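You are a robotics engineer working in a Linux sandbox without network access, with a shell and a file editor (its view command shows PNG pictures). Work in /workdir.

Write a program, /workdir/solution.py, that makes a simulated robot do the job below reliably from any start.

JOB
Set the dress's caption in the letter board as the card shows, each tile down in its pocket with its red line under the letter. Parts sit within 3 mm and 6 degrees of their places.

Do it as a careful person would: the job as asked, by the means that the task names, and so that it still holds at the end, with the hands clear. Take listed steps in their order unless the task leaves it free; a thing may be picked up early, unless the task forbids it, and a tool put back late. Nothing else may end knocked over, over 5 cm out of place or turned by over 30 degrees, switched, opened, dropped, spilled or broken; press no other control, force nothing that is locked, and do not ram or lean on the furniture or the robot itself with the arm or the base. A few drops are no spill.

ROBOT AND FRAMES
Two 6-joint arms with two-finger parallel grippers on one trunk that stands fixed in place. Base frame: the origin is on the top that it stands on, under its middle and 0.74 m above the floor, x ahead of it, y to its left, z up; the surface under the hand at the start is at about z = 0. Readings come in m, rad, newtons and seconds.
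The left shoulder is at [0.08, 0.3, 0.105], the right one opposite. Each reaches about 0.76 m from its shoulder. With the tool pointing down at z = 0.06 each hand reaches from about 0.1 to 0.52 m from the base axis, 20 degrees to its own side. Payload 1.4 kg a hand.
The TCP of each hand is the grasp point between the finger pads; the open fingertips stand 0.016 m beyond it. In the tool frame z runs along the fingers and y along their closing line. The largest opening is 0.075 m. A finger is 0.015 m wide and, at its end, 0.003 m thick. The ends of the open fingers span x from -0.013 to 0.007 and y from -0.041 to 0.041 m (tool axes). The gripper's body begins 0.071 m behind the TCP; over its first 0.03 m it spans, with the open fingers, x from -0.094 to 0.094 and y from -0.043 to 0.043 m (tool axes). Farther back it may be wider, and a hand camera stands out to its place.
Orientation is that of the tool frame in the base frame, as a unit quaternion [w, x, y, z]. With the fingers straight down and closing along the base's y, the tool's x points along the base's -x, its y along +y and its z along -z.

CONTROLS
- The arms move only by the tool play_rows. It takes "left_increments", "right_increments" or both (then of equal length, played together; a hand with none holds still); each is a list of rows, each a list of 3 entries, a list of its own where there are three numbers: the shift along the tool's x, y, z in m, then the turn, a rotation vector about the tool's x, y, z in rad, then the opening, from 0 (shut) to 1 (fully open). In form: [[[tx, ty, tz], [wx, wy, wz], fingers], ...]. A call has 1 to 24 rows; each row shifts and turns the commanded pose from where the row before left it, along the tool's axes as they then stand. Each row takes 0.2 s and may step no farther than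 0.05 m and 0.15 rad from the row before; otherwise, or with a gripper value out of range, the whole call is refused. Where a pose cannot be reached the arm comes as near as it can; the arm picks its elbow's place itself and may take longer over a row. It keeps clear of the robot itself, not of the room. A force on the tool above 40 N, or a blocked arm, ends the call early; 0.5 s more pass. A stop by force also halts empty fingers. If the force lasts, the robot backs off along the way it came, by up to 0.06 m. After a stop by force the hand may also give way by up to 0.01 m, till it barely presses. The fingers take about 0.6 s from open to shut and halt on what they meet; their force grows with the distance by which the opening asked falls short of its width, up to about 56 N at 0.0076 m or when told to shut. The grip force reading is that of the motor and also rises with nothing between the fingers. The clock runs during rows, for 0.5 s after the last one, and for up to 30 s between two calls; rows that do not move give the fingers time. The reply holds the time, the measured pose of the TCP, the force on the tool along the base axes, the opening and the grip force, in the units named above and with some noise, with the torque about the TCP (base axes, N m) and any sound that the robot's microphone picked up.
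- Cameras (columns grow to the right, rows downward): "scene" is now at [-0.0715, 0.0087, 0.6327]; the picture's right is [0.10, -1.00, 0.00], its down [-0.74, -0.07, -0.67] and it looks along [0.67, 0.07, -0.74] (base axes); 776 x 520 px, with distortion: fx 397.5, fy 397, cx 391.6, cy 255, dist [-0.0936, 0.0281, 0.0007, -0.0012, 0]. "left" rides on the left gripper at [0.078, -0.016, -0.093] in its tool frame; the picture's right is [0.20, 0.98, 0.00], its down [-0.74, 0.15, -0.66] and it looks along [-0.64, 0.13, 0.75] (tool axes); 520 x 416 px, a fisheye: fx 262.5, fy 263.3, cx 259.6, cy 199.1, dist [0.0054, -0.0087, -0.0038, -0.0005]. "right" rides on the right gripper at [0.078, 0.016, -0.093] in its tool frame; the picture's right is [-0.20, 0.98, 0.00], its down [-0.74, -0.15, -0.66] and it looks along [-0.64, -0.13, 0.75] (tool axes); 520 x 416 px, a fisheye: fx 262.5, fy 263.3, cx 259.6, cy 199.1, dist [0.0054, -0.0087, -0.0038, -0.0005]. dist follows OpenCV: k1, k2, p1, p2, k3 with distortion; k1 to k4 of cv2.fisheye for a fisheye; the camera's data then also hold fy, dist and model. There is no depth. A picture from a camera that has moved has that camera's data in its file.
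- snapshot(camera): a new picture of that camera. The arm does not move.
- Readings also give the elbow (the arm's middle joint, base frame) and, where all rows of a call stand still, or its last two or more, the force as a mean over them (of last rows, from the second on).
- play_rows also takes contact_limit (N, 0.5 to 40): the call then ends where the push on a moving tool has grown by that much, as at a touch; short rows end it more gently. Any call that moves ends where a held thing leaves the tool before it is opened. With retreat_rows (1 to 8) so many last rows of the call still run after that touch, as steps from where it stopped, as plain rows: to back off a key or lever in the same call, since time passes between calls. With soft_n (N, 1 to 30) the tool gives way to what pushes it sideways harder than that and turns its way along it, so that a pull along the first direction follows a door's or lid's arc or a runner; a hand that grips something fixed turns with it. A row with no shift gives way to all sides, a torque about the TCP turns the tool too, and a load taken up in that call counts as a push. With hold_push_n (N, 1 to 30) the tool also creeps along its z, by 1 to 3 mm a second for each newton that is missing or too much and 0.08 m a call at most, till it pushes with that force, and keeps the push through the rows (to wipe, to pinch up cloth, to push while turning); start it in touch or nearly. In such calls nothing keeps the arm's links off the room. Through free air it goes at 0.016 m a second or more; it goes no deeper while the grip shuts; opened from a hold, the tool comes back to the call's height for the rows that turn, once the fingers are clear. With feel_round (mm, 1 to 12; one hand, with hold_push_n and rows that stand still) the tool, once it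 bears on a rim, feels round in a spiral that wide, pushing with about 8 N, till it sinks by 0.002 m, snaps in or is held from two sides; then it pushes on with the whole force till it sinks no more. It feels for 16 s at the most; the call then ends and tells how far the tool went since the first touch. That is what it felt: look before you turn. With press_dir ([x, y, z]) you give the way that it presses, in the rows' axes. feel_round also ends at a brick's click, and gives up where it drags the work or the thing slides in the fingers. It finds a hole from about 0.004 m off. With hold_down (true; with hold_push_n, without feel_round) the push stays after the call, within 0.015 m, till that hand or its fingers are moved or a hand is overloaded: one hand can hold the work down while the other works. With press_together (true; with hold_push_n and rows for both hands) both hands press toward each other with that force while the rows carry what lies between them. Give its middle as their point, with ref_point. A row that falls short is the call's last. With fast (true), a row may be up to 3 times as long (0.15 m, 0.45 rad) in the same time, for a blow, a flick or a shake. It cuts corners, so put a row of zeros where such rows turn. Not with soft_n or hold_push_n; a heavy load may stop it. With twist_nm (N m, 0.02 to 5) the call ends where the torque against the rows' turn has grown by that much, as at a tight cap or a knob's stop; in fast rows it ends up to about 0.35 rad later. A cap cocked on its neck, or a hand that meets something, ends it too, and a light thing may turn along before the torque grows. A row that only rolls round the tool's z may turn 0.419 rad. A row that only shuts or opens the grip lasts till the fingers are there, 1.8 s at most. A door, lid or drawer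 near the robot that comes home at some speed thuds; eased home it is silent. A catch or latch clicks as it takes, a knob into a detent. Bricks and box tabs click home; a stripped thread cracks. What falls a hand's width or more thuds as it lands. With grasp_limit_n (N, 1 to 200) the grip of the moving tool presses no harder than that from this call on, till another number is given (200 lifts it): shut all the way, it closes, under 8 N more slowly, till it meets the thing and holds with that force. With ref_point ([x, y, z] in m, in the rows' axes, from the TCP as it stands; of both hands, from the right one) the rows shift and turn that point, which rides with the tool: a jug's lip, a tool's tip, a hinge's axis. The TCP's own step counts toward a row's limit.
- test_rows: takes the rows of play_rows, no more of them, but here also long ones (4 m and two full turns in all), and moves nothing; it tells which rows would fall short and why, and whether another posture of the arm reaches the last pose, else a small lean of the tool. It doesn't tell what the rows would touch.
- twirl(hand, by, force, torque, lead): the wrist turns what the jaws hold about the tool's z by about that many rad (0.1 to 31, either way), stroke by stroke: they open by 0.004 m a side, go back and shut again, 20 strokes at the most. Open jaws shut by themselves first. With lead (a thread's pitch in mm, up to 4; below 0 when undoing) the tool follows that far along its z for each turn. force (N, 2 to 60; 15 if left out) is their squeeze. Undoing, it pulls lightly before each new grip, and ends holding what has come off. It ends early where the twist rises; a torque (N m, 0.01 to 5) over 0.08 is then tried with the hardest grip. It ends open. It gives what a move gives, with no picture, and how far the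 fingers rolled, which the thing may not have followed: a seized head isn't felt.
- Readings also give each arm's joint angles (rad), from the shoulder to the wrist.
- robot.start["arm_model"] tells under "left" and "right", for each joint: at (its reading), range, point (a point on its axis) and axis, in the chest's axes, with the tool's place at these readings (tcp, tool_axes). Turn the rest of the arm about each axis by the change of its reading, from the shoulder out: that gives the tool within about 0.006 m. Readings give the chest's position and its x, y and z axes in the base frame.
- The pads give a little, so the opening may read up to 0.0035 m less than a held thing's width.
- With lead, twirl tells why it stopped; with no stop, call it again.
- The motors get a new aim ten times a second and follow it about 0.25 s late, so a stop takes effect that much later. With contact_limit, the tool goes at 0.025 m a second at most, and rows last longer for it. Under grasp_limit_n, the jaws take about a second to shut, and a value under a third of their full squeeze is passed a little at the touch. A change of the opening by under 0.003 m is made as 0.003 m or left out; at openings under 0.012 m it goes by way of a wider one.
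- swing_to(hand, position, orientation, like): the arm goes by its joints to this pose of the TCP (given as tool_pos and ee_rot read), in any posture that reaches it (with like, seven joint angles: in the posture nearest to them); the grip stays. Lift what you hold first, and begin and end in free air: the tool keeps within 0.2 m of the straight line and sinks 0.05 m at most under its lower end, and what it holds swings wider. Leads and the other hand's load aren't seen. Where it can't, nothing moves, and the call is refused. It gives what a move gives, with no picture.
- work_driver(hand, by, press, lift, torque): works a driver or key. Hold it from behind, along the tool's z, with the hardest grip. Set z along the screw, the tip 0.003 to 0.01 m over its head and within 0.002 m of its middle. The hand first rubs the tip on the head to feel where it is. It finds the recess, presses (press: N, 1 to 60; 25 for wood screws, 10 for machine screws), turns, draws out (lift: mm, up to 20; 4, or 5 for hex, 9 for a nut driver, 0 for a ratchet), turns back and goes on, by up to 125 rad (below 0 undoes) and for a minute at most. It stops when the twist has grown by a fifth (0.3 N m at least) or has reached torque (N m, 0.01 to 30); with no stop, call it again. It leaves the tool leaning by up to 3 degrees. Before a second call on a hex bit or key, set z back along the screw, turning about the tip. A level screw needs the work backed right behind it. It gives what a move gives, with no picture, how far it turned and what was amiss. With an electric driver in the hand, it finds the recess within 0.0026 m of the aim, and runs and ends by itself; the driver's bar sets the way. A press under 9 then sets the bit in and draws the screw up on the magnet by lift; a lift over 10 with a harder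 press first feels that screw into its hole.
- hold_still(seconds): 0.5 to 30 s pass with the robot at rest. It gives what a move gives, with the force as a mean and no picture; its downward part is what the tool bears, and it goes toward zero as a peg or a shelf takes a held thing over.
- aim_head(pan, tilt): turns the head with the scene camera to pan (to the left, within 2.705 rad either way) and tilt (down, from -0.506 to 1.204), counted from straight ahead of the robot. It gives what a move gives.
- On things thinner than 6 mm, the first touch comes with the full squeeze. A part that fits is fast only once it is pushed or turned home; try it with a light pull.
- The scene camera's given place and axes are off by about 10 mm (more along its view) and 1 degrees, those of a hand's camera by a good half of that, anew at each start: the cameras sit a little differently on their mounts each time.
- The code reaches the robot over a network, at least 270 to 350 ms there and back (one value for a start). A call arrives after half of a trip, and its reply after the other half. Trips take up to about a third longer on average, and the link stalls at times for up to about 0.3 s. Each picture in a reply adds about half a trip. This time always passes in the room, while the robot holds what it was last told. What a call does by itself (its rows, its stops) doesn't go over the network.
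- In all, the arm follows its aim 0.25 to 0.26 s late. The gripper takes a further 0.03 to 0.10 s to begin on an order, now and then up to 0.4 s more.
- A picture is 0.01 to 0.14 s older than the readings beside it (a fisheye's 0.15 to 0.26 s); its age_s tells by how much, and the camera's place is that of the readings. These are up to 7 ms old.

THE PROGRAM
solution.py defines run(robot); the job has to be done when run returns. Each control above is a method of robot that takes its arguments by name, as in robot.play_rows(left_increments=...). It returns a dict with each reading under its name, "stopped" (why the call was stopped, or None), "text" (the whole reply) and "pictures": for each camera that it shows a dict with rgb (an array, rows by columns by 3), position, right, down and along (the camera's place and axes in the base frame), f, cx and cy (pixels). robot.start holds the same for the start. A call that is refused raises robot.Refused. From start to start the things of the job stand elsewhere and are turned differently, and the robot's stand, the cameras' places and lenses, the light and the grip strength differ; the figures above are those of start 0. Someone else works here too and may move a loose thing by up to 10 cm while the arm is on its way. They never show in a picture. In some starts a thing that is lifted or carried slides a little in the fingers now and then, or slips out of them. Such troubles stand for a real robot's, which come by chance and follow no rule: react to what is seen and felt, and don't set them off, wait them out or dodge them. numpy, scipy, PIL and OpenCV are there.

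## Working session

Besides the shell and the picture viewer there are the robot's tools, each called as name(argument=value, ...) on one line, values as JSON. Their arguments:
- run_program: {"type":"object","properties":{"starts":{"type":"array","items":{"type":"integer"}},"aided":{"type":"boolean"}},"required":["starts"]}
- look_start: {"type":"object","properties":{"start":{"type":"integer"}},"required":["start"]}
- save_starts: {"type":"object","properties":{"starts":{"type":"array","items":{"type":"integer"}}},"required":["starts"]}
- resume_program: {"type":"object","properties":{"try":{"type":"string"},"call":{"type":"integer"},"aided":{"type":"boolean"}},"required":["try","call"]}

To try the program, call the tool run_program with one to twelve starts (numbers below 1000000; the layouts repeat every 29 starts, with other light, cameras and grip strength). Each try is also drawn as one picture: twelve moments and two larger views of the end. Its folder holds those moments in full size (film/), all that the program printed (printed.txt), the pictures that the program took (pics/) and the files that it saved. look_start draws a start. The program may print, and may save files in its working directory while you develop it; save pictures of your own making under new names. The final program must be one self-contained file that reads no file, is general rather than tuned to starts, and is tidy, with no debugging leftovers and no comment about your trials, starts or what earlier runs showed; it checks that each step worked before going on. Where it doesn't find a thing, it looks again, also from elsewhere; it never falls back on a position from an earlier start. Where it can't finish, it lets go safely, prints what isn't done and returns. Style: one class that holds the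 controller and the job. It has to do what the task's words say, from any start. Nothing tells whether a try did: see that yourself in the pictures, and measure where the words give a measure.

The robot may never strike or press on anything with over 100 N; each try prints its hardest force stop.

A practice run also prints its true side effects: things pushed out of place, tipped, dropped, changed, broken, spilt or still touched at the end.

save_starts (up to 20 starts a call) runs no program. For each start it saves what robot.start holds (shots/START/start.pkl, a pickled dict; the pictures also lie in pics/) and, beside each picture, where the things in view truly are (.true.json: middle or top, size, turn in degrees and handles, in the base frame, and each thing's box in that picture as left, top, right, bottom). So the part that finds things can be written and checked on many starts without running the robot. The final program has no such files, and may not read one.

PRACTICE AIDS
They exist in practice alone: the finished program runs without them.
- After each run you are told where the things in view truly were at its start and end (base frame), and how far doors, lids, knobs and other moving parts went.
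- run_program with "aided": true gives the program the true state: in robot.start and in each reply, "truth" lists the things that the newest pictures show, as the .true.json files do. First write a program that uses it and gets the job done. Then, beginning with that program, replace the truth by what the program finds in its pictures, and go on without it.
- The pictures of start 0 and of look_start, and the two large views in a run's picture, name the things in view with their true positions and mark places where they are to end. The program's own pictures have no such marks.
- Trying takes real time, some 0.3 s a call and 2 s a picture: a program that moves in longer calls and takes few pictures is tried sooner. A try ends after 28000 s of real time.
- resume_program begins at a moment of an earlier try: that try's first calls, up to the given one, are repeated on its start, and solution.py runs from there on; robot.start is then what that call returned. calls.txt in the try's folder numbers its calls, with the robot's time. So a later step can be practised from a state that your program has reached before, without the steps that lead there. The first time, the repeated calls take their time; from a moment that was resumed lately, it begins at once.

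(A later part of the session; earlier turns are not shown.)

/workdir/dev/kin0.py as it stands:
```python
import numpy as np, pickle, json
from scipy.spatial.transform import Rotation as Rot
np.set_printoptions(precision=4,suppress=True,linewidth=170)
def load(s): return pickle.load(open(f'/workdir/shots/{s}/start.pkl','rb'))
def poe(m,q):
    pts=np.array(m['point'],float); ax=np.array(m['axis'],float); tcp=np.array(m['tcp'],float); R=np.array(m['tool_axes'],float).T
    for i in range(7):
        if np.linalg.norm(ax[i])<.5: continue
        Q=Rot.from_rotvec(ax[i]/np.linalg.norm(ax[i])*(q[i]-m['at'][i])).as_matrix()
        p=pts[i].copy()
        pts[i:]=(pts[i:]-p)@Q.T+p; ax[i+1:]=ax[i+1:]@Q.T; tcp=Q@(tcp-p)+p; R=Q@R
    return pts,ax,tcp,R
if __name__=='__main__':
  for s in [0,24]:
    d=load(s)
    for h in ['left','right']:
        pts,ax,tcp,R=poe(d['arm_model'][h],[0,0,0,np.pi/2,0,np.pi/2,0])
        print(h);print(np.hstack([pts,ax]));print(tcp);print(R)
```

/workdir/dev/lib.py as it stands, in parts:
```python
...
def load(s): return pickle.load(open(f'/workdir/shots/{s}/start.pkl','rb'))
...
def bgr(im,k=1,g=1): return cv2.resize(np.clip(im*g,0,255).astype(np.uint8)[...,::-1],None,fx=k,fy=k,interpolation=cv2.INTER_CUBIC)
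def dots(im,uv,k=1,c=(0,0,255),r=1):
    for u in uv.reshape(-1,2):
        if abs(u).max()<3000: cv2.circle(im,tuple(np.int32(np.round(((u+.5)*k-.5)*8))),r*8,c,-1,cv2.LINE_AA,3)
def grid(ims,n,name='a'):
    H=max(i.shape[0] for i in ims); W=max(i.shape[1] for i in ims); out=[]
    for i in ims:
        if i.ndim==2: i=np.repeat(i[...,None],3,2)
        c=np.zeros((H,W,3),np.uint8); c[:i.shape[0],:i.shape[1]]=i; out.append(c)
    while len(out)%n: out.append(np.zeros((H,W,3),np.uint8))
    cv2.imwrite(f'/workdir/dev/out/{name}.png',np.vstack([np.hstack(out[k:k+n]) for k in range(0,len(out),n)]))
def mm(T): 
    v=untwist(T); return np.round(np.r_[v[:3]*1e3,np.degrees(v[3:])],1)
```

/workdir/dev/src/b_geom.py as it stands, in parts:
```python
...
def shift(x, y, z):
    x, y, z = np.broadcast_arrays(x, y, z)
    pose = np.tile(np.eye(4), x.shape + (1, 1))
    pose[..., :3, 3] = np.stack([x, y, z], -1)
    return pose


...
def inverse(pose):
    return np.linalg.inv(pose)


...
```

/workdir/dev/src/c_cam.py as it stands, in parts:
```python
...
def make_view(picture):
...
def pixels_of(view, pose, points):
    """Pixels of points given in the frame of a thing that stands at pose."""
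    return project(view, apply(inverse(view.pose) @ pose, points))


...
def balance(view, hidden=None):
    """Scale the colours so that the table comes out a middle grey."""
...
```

```bash
cd /workdir; cat dev/src/c_cam.py dev/lib.py dev/base_exp.py dev/show.py
```

```text
# ---------------------------------------------------------------- cameras

def make_view(picture):
    axes = np.array([picture["right"], picture["down"], picture["along"]], float).T
    pose = shift(*picture["position"])
    pose[:3, :3] = Rotation.from_matrix(axes).as_matrix()
    return Record(image=picture["rgb"].astype(np.float32), told=pose, pose=pose,
                  focal=np.array([picture["f"], picture["fy"]]),
                  centre=np.array([picture["cx"], picture["cy"]]),
                  dist=np.array(picture["dist"], float), fisheye=picture["model"] == "fisheye")


def project(view, points):
    """Pixels of points given in the camera's frame."""
    x, y, z = np.moveaxis(points, -1, 0)
    if view.fisheye:
        r = np.hypot(x, y) + 1e-12
        angle = np.minimum(np.arctan2(r, z), 1.6)
        gain = angle * np.polyval(np.append(view.dist[::-1], 1), angle ** 2) / r
        return np.stack([x * gain, y * gain], -1) * view.focal + view.centre
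    k1, k2, p1, p2, k3 = view.dist
    x, y = x / np.maximum(z, 1e-3), y / np.maximum(z, 1e-3)
    r2 = x * x + y * y
    gain = np.polyval([k3, k2, k1, 1], np.minimum(r2, 3))
    return np.stack([x * gain + 2 * p1 * x * y + p2 * (r2 + 2 * x * x),
                     y * gain + 2 * p2 * x * y + p1 * (r2 + 2 * y * y)], -1) * view.focal + view.centre


def pixels_of(view, pose, points):
    """Pixels of points given in the frame of a thing that stands at pose."""
    return project(view, apply(inverse(view.pose) @ pose, points))


def rays(view, pixels):
    """Directions, in the camera's frame, in which pixels look."""
    pixels = np.asarray(pixels, float).reshape(-1, 2)
    if view.fisheye:
        m = (pixels - view.centre) / view.focal
        seen = angle = np.hypot(*m.T) + 1e-12
        for _ in range(6):
            angle = seen / np.polyval(np.append(view.dist[::-1], 1), angle ** 2)
        return np.column_stack([m * (np.sin(angle) / seen)[:, None], np.cos(angle)])
    m = cv2.undistortPoints(((pixels - view.centre) / view.focal)[:, None], np.eye(3), view.dist)
    return np.column_stack([m[:, 0], np.ones(len(m))])


def on_plane(view, pixels, height):
    """Where the rays of pixels meet a level plane."""
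    way = rays(view, pixels) @ view.pose[:3, :3].T
    length = (height - view.pose[2, 3]) / np.minimum(way[:, 2], -1e-3)
    return view.pose[:2, 3] + way[:, :2] * length[:, None]


def in_picture(view, pixels, border=0):
    size = np.array(view.image.shape[1::-1])
    inside = np.all((pixels >= border) & (pixels <= size - 1 - border), -1)
    if view.fisheye:
        inside &= np.linalg.norm(pixels - view.centre, axis=-1) < 1.04 * view.focal[0] - border
    return inside


def sample(image, pixels):
    grid = np.clip(pixels, -1e4, 1e4).astype(np.float32).reshape(len(pixels), -1, 2)
    values = cv2.remap(image, grid, None, cv2.INTER_LINEAR, borderMode=cv2.BORDER_REPLICATE)
    return values.reshape(pixels.shape[:-1] + image.shape[2:])


def face_grid(half, step, z=0.0):
    """Points on a rectangle, row by row from its top left."""
    x, y = np.meshgrid(np.arange(-half[0] + step / 2, half[0], step),
                       np.arange(half[1] - step / 2, -half[1], -step))
    return np.stack([x, y, np.full_like(x, z)], -1)


def greenness(colour):
    return (colour[..., 1] - colour[..., 0]) / (colour.mean(-1) + 8)


def redness(colour):
    return (colour[..., 0] - colour[..., 1]) / (colour.mean(-1) + 20)


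def creaminess(colour):
    return ((colour[..., 0] + colour[..., 1]) / 2 - colour[..., 2]) / (colour.mean(-1) + 20)


def blurred(image, sigma):
    return cv2.GaussianBlur(image, (0, 0), sigma)


def balance(view, hidden=None):
    """Scale the colours so that the table comes out a middle grey."""
    table = face_grid([0.3, 0.45], 0.01).reshape(-1, 3) + [0.42, 0, 0]
    pixels = pixels_of(view, np.eye(4), table)
    keep = in_picture(view, pixels, 4)
    if hidden is not None:
        keep &= sample(hidden, pixels) == 0
    colours = sample(view.image, pixels)[keep]
    if len(colours) > 50:
        colours = colours[colours.mean(-1) > 0.55 * np.percentile(colours.mean(-1), 85)]
        grey = np.median(colours, 0)
    else:
        grey = np.full(3, np.percentile(view.image, 70))
    view.image *= (140 / grey).astype(np.float32)


def shadow(view, shapes, grow=0):
    """Mask of what convex shapes, given as points in the camera's frame, cover in the picture."""
    mask = np.zeros(view.image.shape[:2], np.uint8)
    for points in shapes:
        points = np.concatenate([points, ((points[:, None] + points) / 2).reshape(-1, 3)])
        if points[:, 2].max() > 0.01:
            pixels = np.clip(project(view, points), -2000, 2000).round().astype(np.int32)
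            cv2.fillConvexPoly(mask, cv2.convexHull(pixels), 255)
    if grow:
        mask = cv2.dilate(mask, cv2.getStructuringElement(cv2.MORPH_ELLIPSE, (2 * grow + 1,) * 2))
    return mask


# ---------------------------------------------------------------- fitting models to edges
# A model is an array with a row for each point on an edge: place, direction along the edge,
# direction inward, and the look of the edge.

def rectangle(half, counts, reach=0.75):
    """Points on the sides of a rectangle, with the outward normal at each."""
    points, normals = [], []
    for normal in np.array([(1, 0), (-1, 0), (0, 1), (0, -1)]):
        for along in np.linspace(-reach, reach, counts[abs(normal[0])]):
            points.append((normal + along * normal[::-1]) * half)
            normals.append(normal)
    return np.array(points, float), np.array(normals, float)


def level_edges(points, z, inward, look):
    zero = np.zeros(len(points))
    return np.column_stack([points, zero + z, inward[:, ::-1], zero, inward, zero, zero + look])


def moved_edges(pose, edges):
    axes = pose[:3, :3].T
    return np.column_stack([apply(pose, edges[:, :3]), edges[:, 3:6] @ axes, edges[:, 6:9] @ axes,
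                            edges[:, 9]])


def board_edges(eye, empty):
    """Outline of the board, and of the floors of its empty pockets, as seen from eye."""
    above = eye[2] - BOARD_TOP
    points, normals = rectangle(BOARD_HALF, (48, 32), 0.96)
    outside = ((eye[:2] - points) * normals).sum(1) > 0
    outline = level_edges(points, np.where(outside, 0, BOARD_TOP - CHAMFER / 2), -normals, DARKER)
    points, normals = rectangle(POCKET_HALF, (5, 6))
    centres = np.repeat(POCKETS[empty], len(points), 0)
    points, normals = centres + np.tile(points, (len(empty), 1)), np.tile(normals, (len(empty), 1))
    beyond = ((eye[:2] - points) * normals).sum(1)
    z = np.where(beyond < 0, POCKET_FLOOR, np.where(beyond > above, BOARD_TOP, BOARD_TOP - CHAMFER))
    points = points + normals * CHAMFER * (beyond > above)[:, None]
    at_rim = points + (eye[:2] - points) * ((BOARD_TOP - z) / np.maximum(eye[2] - z, 1e-3))[:, None]
    seen = np.all(np.abs(at_rim - centres) < POCKET_HALF + 1.01 * CHAMFER, 1)
    return np.concatenate([outline, level_edges(points, z, normals, GREENER)[seen]])


def tile_edges(eye, sides=True, counts=(8, 10)):
    """Edges of a tile's face, of its red line and of its sides, as seen from eye."""
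    points, normals = rectangle(TILE[:2] / 2, counts)
    facing = ((eye[:2] - points) * normals).sum(1) > 0
    edges = [level_edges(points, TILE[2], -normals, BRIGHTER)]
    if eye[2] - TILE[2] > 0.15 * np.linalg.norm(eye):
        bar, out = rectangle(BAR_HALF, (counts[0] - 2, 3))
        edges.append(level_edges(bar + [0, BAR_Y], TILE[2], -out, DARKER))
    if sides:
        foot = level_edges(points, 0, -normals, CREAMIER)[facing]
        foot[:, 6:9] = 0, 0, 1
        edges.append(foot)
        for corner in box_corners(TILE)[::2, :2]:
            if np.count_nonzero((eye[:2] - corner) * corner > 0) == 1:
                edges.append([[*corner, z, 0, 0, 1, *-corner / np.linalg.norm(corner), 0, CREAMIER]
                              for z in np.linspace(0.004, 0.017, 5)])
    return np.concatenate(edges)


def find_edges(view, relative, edges, radius, hidden):
    """Search across each edge of a model: where it shows, the normal there, and what was in sight."""
    pixels = project(view, apply(relative, edges[:, :3]))
    along, inward = (project(view, apply(relative, edges[:, :3] + 1e-4 * edges[:, k:k + 3])) - pixels
                     for k in (3, 6))
    along /= np.linalg.norm(along, axis=1, keepdims=True) + 1e-12
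    normal = along[:, ::-1] * [-1, 1]
    normal *= np.sign((normal * inward).sum(1))[:, None]
    steps = np.arange(-radius - 2, radius + 2.1, 0.5)
    lines = pixels[:, None] + steps[:, None] * normal[:, None]
    colour = np.mean([sample(view.image, lines + k * along[:, None]) for k in (-1, 0, 1)], 0)
    level = colour[..., 1:].mean(-1)

    def slope(values, sigma):
        return 2 * ndimage.gaussian_filter1d(values, sigma, axis=1, order=1)

    light = slope(level, 1.5) / (ndimage.maximum_filter1d(level, 9, axis=1) + 20)
    cream = slope(creaminess(colour), 2)
    look = edges[:, 9:]
    response = np.select([look == GREENER, look == DARKER, look == BRIGHTER],
                         [0.7 * slope(greenness(colour), 2), -light, light],
                         np.abs(light) + 2 * cream)[:, 3:-3]
    steps = steps[3:-3]
    peak = (response[:, 1:-1] >= response[:, :-2]) & (response[:, 1:-1] >= response[:, 2:])
    best = 1 + np.argmax(peak * np.sqrt(np.maximum(response[:, 1:-1], 0))
                         / (1 + (steps[1:-1] / radius) ** 2), 1)
    before, top, after = (response[np.arange(len(best)), best + k] for k in (-1, 0, 1))
    offset = steps[best] + np.clip(0.25 * (before - after) / (before - 2 * top + after - 1e-9), -0.5, 0.5)
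    visible = in_picture(view, pixels, 4)
    if hidden is not None:
        visible &= sample(hidden, pixels) == 0
    found = visible & (top > 0.02) & (top >= before) & (top >= after)
    return pixels + offset[:, None] * normal, normal, found, visible


def fit_model(view, pose, model, sigma, radii, hidden=None, pivot=(0, 0, 0)):
    """Refine the pose of a thing by its edges; sigma tells how far it may move about the pivot."""
    guess = inverse(view.pose) @ pose @ shift(*pivot)
    weight = 1 / np.asarray(sigma, float) ** 2
    relative = inverse(view.pose) @ pose
    for radius in radii:
        edges = model(inverse(relative)[:3, 3])
        pixels, normal, found, visible = find_edges(view, relative, edges, radius, hidden)
        if found.sum() < 8:
            return Record(pose=pose, share=0.0, count=0, miss=np.zeros(0), edges=edges[:0])
        points, pixels, normal = edges[found, :3], pixels[found], normal[found]
        for _ in range(4):
            seen = project(view, apply(relative, points))
            miss = ((seen - pixels) * normal).sum(1)
            rate = np.stack([((project(view, apply(relative, points + step)) - seen) * normal).sum(1)
                             for step in 1e-5 * np.eye(3)], 1) / 1e-5
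            rate = np.hstack([rate, np.cross(points - pivot, rate)])
            trust = 1 / (1 + (miss / (0.3 * radius)) ** 2) ** 2
            strayed = untwist(inverse(guess) @ relative @ shift(*pivot))
            step = np.linalg.solve(rate.T @ (rate * trust[:, None]) + np.diag(weight),
                                   -rate.T @ (trust * miss) - weight * strayed)
            relative = relative @ shift(*pivot) @ twist(step) @ inverse(shift(*pivot))
    count = np.count_nonzero(np.abs(miss) < 1.0)
    return Record(pose=view.pose @ relative, share=count / visible.sum(), count=count, miss=miss, edges=edges[found])
import glob,pickle,json,os,sys,time
for _f in sorted(glob.glob('/workdir/dev/src/[a-y]_*.py')): exec(compile(open(_f).read(),_f,'exec'))
np.set_printoptions(precision=4,suppress=True,linewidth=170)
def load(s): return pickle.load(open(f'/workdir/shots/{s}/start.pkl','rb'))
def truth(s):
    T={}
    for c in ['scene','left','right']:
        for t in json.load(open(f'/workdir/shots/{s}/pics/000_{c}.true.json'))['things']: T[(t['name'],tuple(t['centre']))]=t
    P=lambda t:flat(t['centre'][0],t['centre'][1],np.radians(t['yaw']))
    return [P(t) for t in T.values() if t['name']=='letter board'][0],[P(t) for t in T.values() if t['name']!='letter board']
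def bgr(im,k=1,g=1): return cv2.resize(np.clip(im*g,0,255).astype(np.uint8)[...,::-1],None,fx=k,fy=k,interpolation=cv2.INTER_CUBIC)
def dots(im,uv,k=1,c=(0,0,255),r=1):
    for u in uv.reshape(-1,2):
        if abs(u).max()<3000: cv2.circle(im,tuple(np.int32(np.round(((u+.5)*k-.5)*8))),r*8,c,-1,cv2.LINE_AA,3)
def grid(ims,n,name='a'):
    H=max(i.shape[0] for i in ims); W=max(i.shape[1] for i in ims); out=[]
    for i in ims:
        if i.ndim==2: i=np.repeat(i[...,None],3,2)
        c=np.zeros((H,W,3),np.uint8); c[:i.shape[0],:i.shape[1]]=i; out.append(c)
    while len(out)%n: out.append(np.zeros((H,W,3),np.uint8))
    cv2.imwrite(f'/workdir/dev/out/{name}.png',np.vstack([np.hstack(out[k:k+n]) for k in range(0,len(out),n)]))
def mm(T): 
    v=untwist(T); return np.round(np.r_[v[:3]*1e3,np.degrees(v[3:])],1)
import numpy as np, pickle, time
from scipy.spatial.transform import Rotation as Rot
np.set_printoptions(precision=4,suppress=True,linewidth=170)
def grasp_R(psi,th): return Rot.from_euler('ZY',[psi,-th]).as_matrix()@np.diag([-1.,1,-1])
def quat(R): return [float(v) for v in Rot.from_matrix(R).as_quat(scalar_first=True)]
class X:
    def __init__(s,robot):
        s.r=robot; s.log=[]; s.cmd={}; s.open={'left':1.,'right':1.}; s.last=robot.start; s.log.append(('start',None,robot.start))
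    def rec(s,tag,rep):
        s.last=rep; s.log.append((tag,{k:(v[0].copy(),v[1].copy()) for k,v in s.cmd.items()},rep)); return rep
    def pose(s,h):
        return np.array(s.last[h+'_tool_pos']),Rot.from_quat(s.last[h+'_ee_rot'],scalar_first=True).as_matrix()
    def show(s,h,tag=''):
        p,R=s.pose(h); c=s.cmd.get(h,(p,R))
        print(tag,'t',s.last['t'],'p',p,'err mm',np.round((p-c[0])*1e3,1),'deg',np.round(np.degrees(Rot.from_matrix(R@c[1].T).as_rotvec()),2),'F',s.last[h+'_ft_force'],'w',s.last[h+'_gripper_width'],s.last[h+'_gripper_force'],s.last['stopped'],list(s.last.get('pictures',{})))
    def swing(s,h,p,R,tag='swing'):
        s.cmd[h]=(np.array(p,float),R)
        s.rec(tag,s.r.swing_to(hand=h,position=[float(v) for v in p],orientation=quat(R))); s.show(h,tag)
    def move(s,h,p,R=None,op=None,step=0.03,n=None,still=0,tag='move',**kw):
        p0,R0=s.cmd[h]; R=R0 if R is None else R; p=np.array(p,float)
        if op is not None: s.open[h]=op
        w=Rot.from_matrix(R0.T@R).as_rotvec()
        n=n or int(max(1,np.ceil(np.linalg.norm(p-p0)/step),np.ceil(np.linalg.norm(w)/0.12)))
        rows=[];Rc=R0
        for i in range(n):
            rows.append([list(map(float,Rc.T@(p-p0)/n)),list(map(float,w/n)),s.open[h]]); Rc=Rc@Rot.from_rotvec(w/n).as_matrix()
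        rows+=[[[0,0,0],[0,0,0],s.open[h]]]*still
        s.cmd[h]=(p,R)
        for i in range(0,len(rows),24):
            s.rec(tag,s.r.play_rows(**{h+'_increments':rows[i:i+24]},**kw))
        s.show(h,tag)
    def snap(s,c,tag='snap'): return s.rec(tag,s.r.snapshot(camera=c))
    def save(s): pickle.dump(s.log,open('log.pkl','wb'))
import sys,cv2,numpy as np,glob
fs=sys.argv[2:]; n=int(sys.argv[1])
ims=[cv2.imread(f) for f in fs]
H=max(i.shape[0] for i in ims); W=max(i.shape[1] for i in ims)
out=[]
for f,i in zip(fs,ims):
    c=np.zeros((H,W,3),np.uint8); c[:i.shape[0],:i.shape[1]]=i; cv2.putText(c,f.split('/')[-1],(2,14),0,0.5,(0,0,255),1); out.append(c)
while len(out)%n: out.append(np.zeros((H,W,3),np.uint8))
cv2.imwrite('/workdir/dev/out/a.png',np.vstack([np.hstack(out[k:k+n]) for k in range(0,len(out),n)]))
```

View /workdir/start0/pics/000_scene.png

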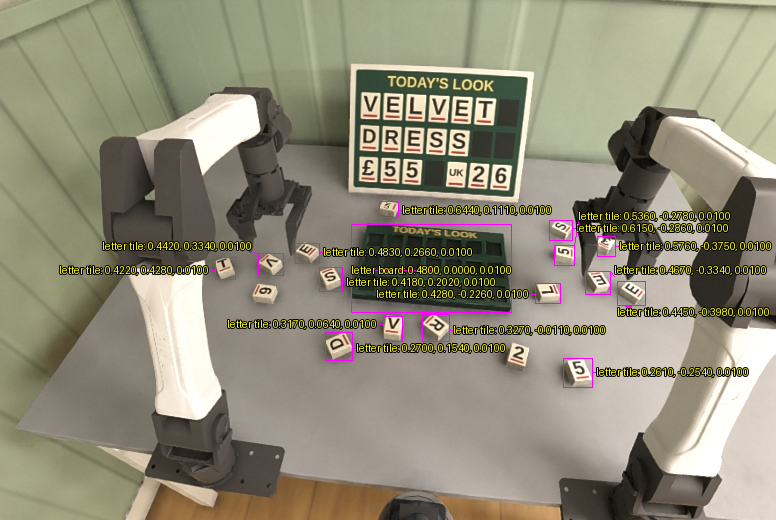

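```bash
cd /workdir/dev; cat t2.py t3.py; cat reach.py | head -80; ls ../runs/007_start0/pics ../runs/005_start0/pics
```

```text
from lib import *
from scipy.optimize import least_squares
Q=[]
for s in range(40):
    v=make_view(load(s)['pictures']['scene']); balance(v); B,_=truth(s)
    im=blurred(v.image,1); m=((greenness(im)>.3)&(im.mean(-1)<110)).astype(np.uint8)
    m=cv2.morphologyEx(m,cv2.MORPH_CLOSE,np.ones((5,5)))
    cs=sorted(cv2.findContours(m,cv2.RETR_EXTERNAL,cv2.CHAIN_APPROX_NONE)[0],key=cv2.contourArea)[::-1][:3]
    info=[]
    for c in cs:
        (x,y),(a,b),ang=cv2.minAreaRect(on_plane(v,cv2.convexHull(c)[:,0],.018).astype(np.float32)); info.append((int(cv2.contourArea(c)),round(x,3),round(y,3),round(max(a,b),3),round(min(a,b),3)))
    f=fit_model(v,B,lambda e:board_edges(e,np.arange(21)),[.01]*3+[.02]*3,[12,12,8,5,3,2],pivot=(inverse(B)@v.pose)[:3,3])
    v.pose=B@inverse(f.pose)@v.pose
    print(s,info[:2],round(f.share,2),mm(inverse(v.told)@v.pose))
    Q.append((v,cs[0]))
pickle.dump(Q,open('out/q.pkl','wb'))
from lib import *
from scipy.optimize import least_squares
Q=pickle.load(open('out/q.pkl','rb'))
D=[]
for s in [0,1,4,5,7,9,11,12,14,16,17,18,19,20,22,27,29]:
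    v=Q[s][0]; im=blurred(v.image,1); m=((greenness(im)>.15)&(im.mean(-1)<100)).astype(np.uint8)
    cs=sorted(cv2.findContours(m,cv2.RETR_EXTERNAL,cv2.CHAIN_APPROX_NONE)[0],key=cv2.contourArea)[::-1][:5]
    for c in cs:
        h=cv2.convexHull(c); red=np.zeros(m.shape,np.uint8); cv2.fillConvexPoly(red,h,1)
        if (redness(im)[red>0]>.2).sum()>100 and 8000<cv2.contourArea(h)<30000 and cv2.contourArea(c)>.9*cv2.contourArea(h):
            r=rays(v,h[:,0]); q=cv2.approxPolyN((r[:,:2]/r[:,2:]*400).astype(np.float32)[:,None],4).reshape(4,2)/400
            q=q[np.argsort(np.arctan2(*(q-q.mean(0)).T[::-1]))]
            D.append((s,v,q)); break
print(len(D))
def CP(g,x): return flat(*x)@turn('x',np.pi/2-g[2])
def cor(g): W,H,lean,b=g; return np.array([[-W/2,b+H,0],[W/2,b+H,0],[W/2,b,0],[-W/2,b,0]])
def f(z):
    z[3]=.01
    r=[]
    for k,(s,v,q) in enumerate(D):
        X=apply(inverse(v.pose)@CP(z[:4],z[4+3*k:7+3*k]),cor(z[:4])); r.append((X[:,:2]/X[:,2:]-q).ravel()*400)
    return np.concatenate(r)
o=least_squares(f,np.r_[.35,.28,.3,.01,np.tile([.7,0,-np.pi/2],len(D))],loss='soft_l1'); z=o.x
print(z[:4],np.degrees(z[2]),np.std(o.fun)); print(np.c_[[d[0] for d in D],z[4:].reshape(-1,3)*[1,1,57.3]].round(3))
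acc=[]
for k,(s,v,q) in enumerate(D):
    g=face_grid([.21,.18],.0005)+[0,.16,0]
    acc.append(sample(v.image,pixels_of(v,CP(z[:4],z[4+3*k:7+3*k]),g)))
im=bgr(np.median(acc,0))
for x in range(-200,201,20): cv2.line(im,(420+2*x,0),(420+2*x,8 if x%100 else 20),(0,0,255))
for y in range(0,321,20): cv2.line(im,(0,680-2*y),(8 if y%100 else 20,680-2*y),(0,0,255))
A=np.median(acc,0); lab,n=ndimage.label(ndimage.binary_fill_holes(A.mean(-1)>150)&False|(redness(A)>.25))
print([ (round((c[1]+.5-420)/2,1),round((680-c[0]-.5)/2,1)) for c in ndimage.center_of_mass(lab>0,lab,range(1,n+1))])
# tile faces
log=pickle.load(open('/workdir/runs/007_start0/log.pkl','rb'))
views=[make_view(r['pictures']['left']) for t,c,r in log if 'left' in r.get('pictures',{})]
B,tl=truth(0); P=[]
for v in views[1:3]+views[9:10]:
    balance(v)
    for T in (tl[0],tl[6],tl[7]):
        T=flat(T[0,3],T[1,3]-.004,yaw_of(T))
        if not in_picture(v,pixels_of(v,T,np.zeros((1,3))),30)[0]: continue
        r=fit_model(v,T,lambda e:tile_edges(e)[np.abs(tile_edges(e)[:,9]-DARKER)>.1],[.01,.01,.005,.02,.02,.1],[12,8,5,3,2,2])
        p=bgr(sample(v.image,pixels_of(v,r.pose,face_grid([.018,.022],.0002,.02))),g=.9); cv2.rectangle(p,(15,15),(165,205),(255,0,0)); 
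        cv2.rectangle(p,(int(90-BAR_HALF[0]*5000),int(110-(BAR_Y+BAR_HALF[1])*5000)),(int(90+BAR_HALF[0]*5000),int(110-(BAR_Y-BAR_HALF[1])*5000)),(0,255,0)); P.append(p); print(mm(inverse(T)@r.pose),r.share)
while len(P)<9: P.append(P[0]*0)
P=np.vstack([np.hstack(P[k:k+3]) for k in (0,3,6)])
grid([im,P],2)
import numpy as np, json
from kin0 import *
LIM=np.array([[-2.58,2.58],[-1.536,2.059],[0.035,3.054],[-1.536,1.536],[-1.536,1.536],[-2.059,2.059]])
def grasp_R(psi,th):
    return Rot.from_euler('ZY',[psi,-th]).as_matrix()@np.diag([-1.,1,-1])
def ik(side,p,R):
    c=p-R@np.array([0.044,0,0.1663])
    d=c-np.array([0.06,0.3*side,0.105])
    q1=np.arctan2(d[1],d[0]); r=np.hypot(d[0],d[1])-0.02
    M=Rot.from_euler('z',-q1).as_matrix()@R@np.array([[0,0,-1.],[0,1,0],[1,0,0]])
    pitch,yaw,roll=Rot.from_matrix(M).as_euler('YZX')
    wx=r-0.074*np.cos(pitch); wz=d[2]+0.074*np.sin(pitch)
    L1,L2=0.264,np.hypot(.245,.06); D=np.hypot(wx,wz)
    ext=L1+L2-D
    if ext<0: return None,ext
    a=np.arccos((L1*L1+D*D-L2*L2)/(2*L1*D)); b=np.pi-np.arccos((L1*L1+L2*L2-D*D)/(2*L1*L2))
    q2=np.arctan2(wx,wz)-a; q4=b+np.arctan2(.06,.245)
    q5=pitch-(q2+q4-np.pi/2)
    return np.array([q1,q2,q4,q5,yaw,roll]),ext
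def ok(side,p,R,m=0.04,e=0.004):
    q,ext=ik(side,p,R)
    return q is not None and ext>e and np.all(q>LIM[:,0]+m) and np.all(q<LIM[:,1]-m)
def mintilt(xy,yaw,zs=(0.028,0.06)):
    out={}
    for side in (1,-1):
        for k in range(4):
            psi=yaw+k*np.pi/2
            for t in sorted(range(-60,70,2),key=abs):
                R=grasp_R(psi,np.radians(t))
                if all(ok(side,np.array([*xy,z]),R) for z in zs):
                    out[side,k]=t;break
    return out
if __name__=='__main__':
    d=load(0); 
    R=Rot.from_quat(d['right_ee_rot'],scalar_first=True).as_matrix()
    print(ik(-1,np.array(d['right_tool_pos']),R),d['right_joint angles'])
    for s in range(29):
        T=json.load(open(f'/workdir/shots/{s}/pics/000_scene.true.json'))['things']
        b=T[0]; y=np.radians(b['yaw']); u=np.array([np.cos(y),np.sin(y)]); v=np.array([-u[1],u[0]])
        res=[]
        for r,cols in enumerate([range(6),range(5),[0,1,2,4,5,6]]):
            for c in cols:
                p=np.array(b['centre'][:2])+u*(c-3)*0.041+v*(0.045-r*0.056)
                o=mintilt(p,y+np.pi/2); res.append(min(o.values(),key=abs) if o else 99)
        tl=[]
        for t in T[1:]:
            o=mintilt(t['centre'][:2],np.radians(t['yaw']+90),zs=(0.02,0.05)); tl.append(min(o.values(),key=abs) if o else 99)
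        print(s,'pockets',res,'tiles',sorted([x for x in tl if x],key=abs))
../runs/005_start0/pics:
000_left.json
000_left.png
000_right.json
000_right.png
000_scene.json
000_scene.png
002_left.json
002_left.png
032_left.json
032_left.png
035_left.json
035_left.png
039_left.json
039_left.png
041_left.json
041_left.png
042_scene.json
042_scene.png

../runs/007_start0/pics:
000_left.json
000_left.png
000_right.json
000_right.png
000_scene.json
000_scene.png
003_left.json
003_left.png
005_left.json
005_left.png
008_left.json
008_left.png
011_left.json
011_left.png
013_left.json
013_left.png
015_left.json
015_left.png
018_left.json
018_left.png
020_left.json
020_left.png
022_left.json
022_left.png
026_left.json
026_left.png
028_left.json
028_left.png
031_left.json
031_left.png
033_left.json
033_left.png
036_left.json
036_left.png
042_left.json
042_left.png
044_left.json
044_left.png
047_left.json
047_left.png
049_left.json
049_left.png
051_left.json
051_left.png
054_left.json
054_left.png
056_left.json
056_left.png
059_left.json
059_left.png
061_left.json
061_left.png
062_scene.json
062_scene.png
```

```bash
cd /workdir/dev; P=../runs/007_start0/pics; python show.py 3 $P/003_left.png $P/008_left.png $P/013_left.png $P/020_left.png $P/028_left.png $P/036_left.png $P/044_left.png $P/051_left.png $P/059_left.png; cat ../solution.py | tail -50
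```

```text
    def rec(s,tag,rep):
        s.last=rep; s.log.append((tag,{k:(v[0].copy(),v[1].copy()) for k,v in s.cmd.items()},rep)); return rep
    def pose(s,h):
        return np.array(s.last[h+'_tool_pos']),Rot.from_quat(s.last[h+'_ee_rot'],scalar_first=True).as_matrix()
    def show(s,h,tag=''):
        p,R=s.pose(h); c=s.cmd.get(h,(p,R))
        print(tag,'t',s.last['t'],'p',p,'err mm',np.round((p-c[0])*1e3,1),'deg',np.round(np.degrees(Rot.from_matrix(R@c[1].T).as_rotvec()),2),'F',s.last[h+'_ft_force'],'w',s.last[h+'_gripper_width'],s.last[h+'_gripper_force'],s.last['stopped'],list(s.last.get('pictures',{})))
    def swing(s,h,p,R,tag='swing'):
        s.cmd[h]=(np.array(p,float),R)
        s.rec(tag,s.r.swing_to(hand=h,position=[float(v) for v in p],orientation=quat(R))); s.show(h,tag)
    def move(s,h,p,R=None,op=None,step=0.03,n=None,still=0,tag='move',**kw):
        p0,R0=s.cmd[h]; R=R0 if R is None else R; p=np.array(p,float)
        if op is not None: s.open[h]=op
        w=Rot.from_matrix(R0.T@R).as_rotvec()
        n=n or int(max(1,np.ceil(np.linalg.norm(p-p0)/step),np.ceil(np.linalg.norm(w)/0.12)))
        rows=[];Rc=R0
        for i in range(n):
            rows.append([list(map(float,Rc.T@(p-p0)/n)),list(map(float,w/n)),s.open[h]]); Rc=Rc@Rot.from_rotvec(w/n).as_matrix()
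        rows+=[[[0,0,0],[0,0,0],s.open[h]]]*still
        s.cmd[h]=(p,R)
        for i in range(0,len(rows),24):
            s.rec(tag,s.r.play_rows(**{h+'_increments':rows[i:i+24]},**kw))
        s.show(h,tag)
    def snap(s,c,tag='snap'): return s.rec(tag,s.r.snapshot(camera=c))
    def save(s): pickle.dump(s.log,open('log.pkl','wb'))
def run(robot):
    x=X(robot); h='left'
    def tr(*near):
        for t in x.last.get('truth',[]):
            if t['name']=='letter board' or any(np.hypot(t['centre'][0]-a,t['centre'][1]-b)<.05 for a,b in near): print('   truth',t['name'],t['centre'],t['yaw'],t['tilt'])
    try:
        x.swing(h,[0.27,0.08,0.12],grasp_R(0,0))
        x.swing('right',[0.27,-0.06,0.19],grasp_R(np.pi/2,0.85)); x.move('right',x.cmd['right'][0],still=2); x.snap('right')
        x.move(h,x.cmd[h][0],op=0,still=3); x.snap('right')
        x.move(h,[0.27,0.08,0.12],grasp_R(-np.pi/2,0),op=.45,still=3); x.snap('right')
        x.move(h,x.cmd[h][0],op=1,still=3); x.snap('right')
        x.swing('right',[0.35,-0.3,0.12],grasp_R(0,0))
        x.swing(h,[0.409,0.042,0.08],grasp_R(0,0.1))
        x.move(h,[0.409,0.042,0.08],op=0,still=3)
        x.move(h,[0.409,0.042,0.033],still=2)
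        for i in range(4):
            x.move(h,x.cmd[h][0]+[-0.02,0,-0.001],step=.004,still=3); print(x.last['left_mean force']); x.snap(h); tr()
        x.move(h,x.pose(h)[0]+[0.005,0,0])
        x.move(h,x.cmd[h][0]+[0,0,0.06])
        x.swing(h,[0.68,0.38,0.12],grasp_R(0.13,1.1))
        for z in (0.07,0.06,0.05,0.04,0.03,0.02):
            x.move(h,[0.68,0.38,z],step=.005,still=3); p,R=x.pose(h); print('cam',p+R@[.078,-.016,-.093])
        x.snap(h); x.snap('scene')
        x.move(h,[0.68,0.38,0.1])
    finally: x.save()
```

View /workdir/dev/out/a.png

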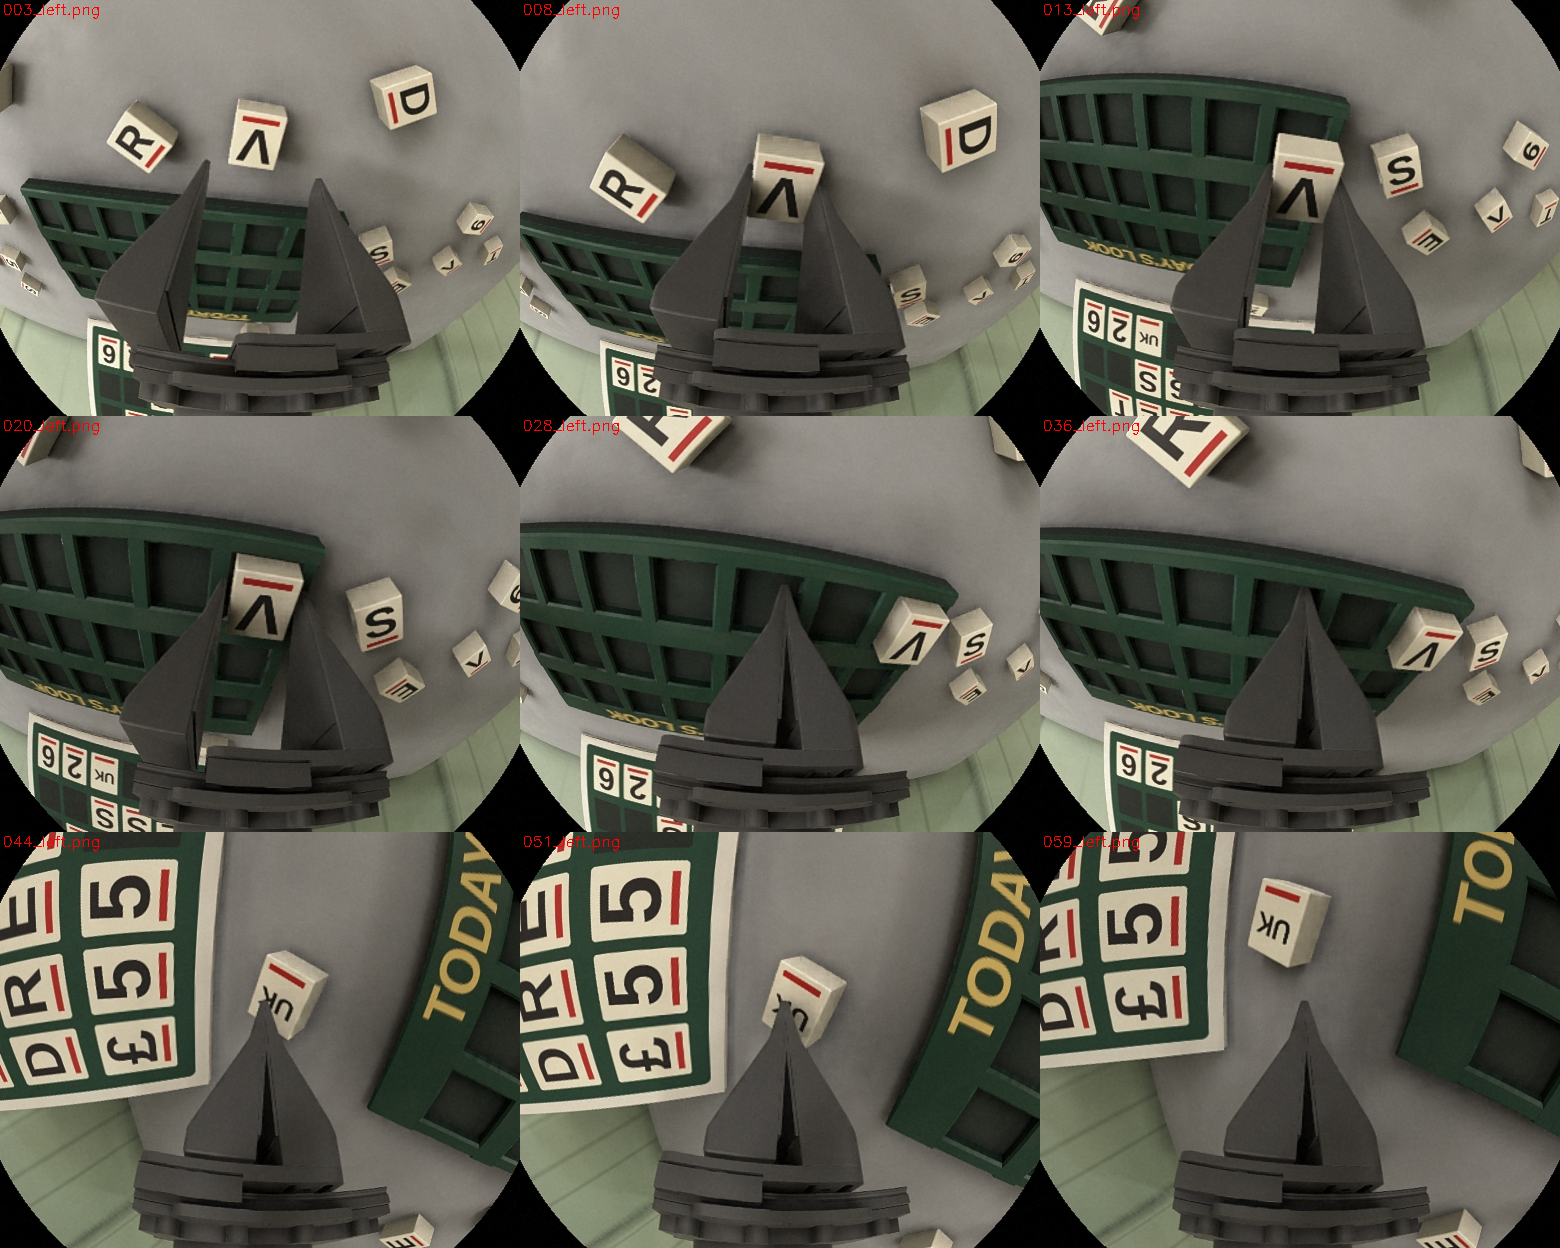

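```bash
cd /workdir/dev; cat > f1.py <<'E'
from lib import *
def tool(d,h):
    T=shift(*d[h+'_tool_pos']); T[:3,:3]=Rotation.from_quat(d[h+'_ee_rot'],scalar_first=True).as_matrix(); return T
ims=[]
for s,h in [(0,'left'),(1,'left'),(2,'left'),(3,'right'),(5,'right'),(8,'right')]:
    d=load(s); v=make_view(d['pictures'][h]); balance(v); T=tool(d,h)
    print(s,h,mm(inverse(T)@v.pose),v.focal,v.centre,d[h+'_gripper_width'])
    im=bgr(v.image,2,1.3)
    z=np.linspace(.016,-.05,23); P=[]
    for sg in (1,-1):
        P+= [np.c_[z*0+.006,sg*(.0375+z*0),z],np.c_[z*0+.006,sg*(.0405+.28*(.016-z)),z],np.c_[np.interp(-z,[-.016,.01,.029,.045,.055],[-.004,-.028,-.048,-.07,-.1]),sg*(.0375+z*0),z]]
    dots(im,pixels_of(v,T,np.concatenate(P)),2)
    ims.append(im[260:760,140:900])
grid(ims,2)
E
python f1.py
```

```text
0 left [ 76.6 -16.3 -92.8 -34.4 -28.1  74.7] [262.5 263.3] [259.6 199.1] 0.075
1 left [ 78.  -16.5 -93.4 -34.3 -28.   74.7] [262.5 263.3] [259.6 199.1] 0.0751
2 left [ 77.4 -15.2 -93.1 -34.3 -27.9  74.8] [262.5 263.3] [259.6 199.1] 0.0751
3 right [ 77.9  15.9 -93.3 -29.6 -36.3  96.8] [262.5 263.3] [259.6 199.1] 0.0749
5 right [ 77.2  16.5 -93.3 -29.5 -36.2  96.8] [262.5 263.3] [259.6 199.1] 0.075
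8 right [ 77.9  16.1 -93.5 -29.5 -36.2  96.9] [262.5 263.3] [259.6 199.1] 0.075
```

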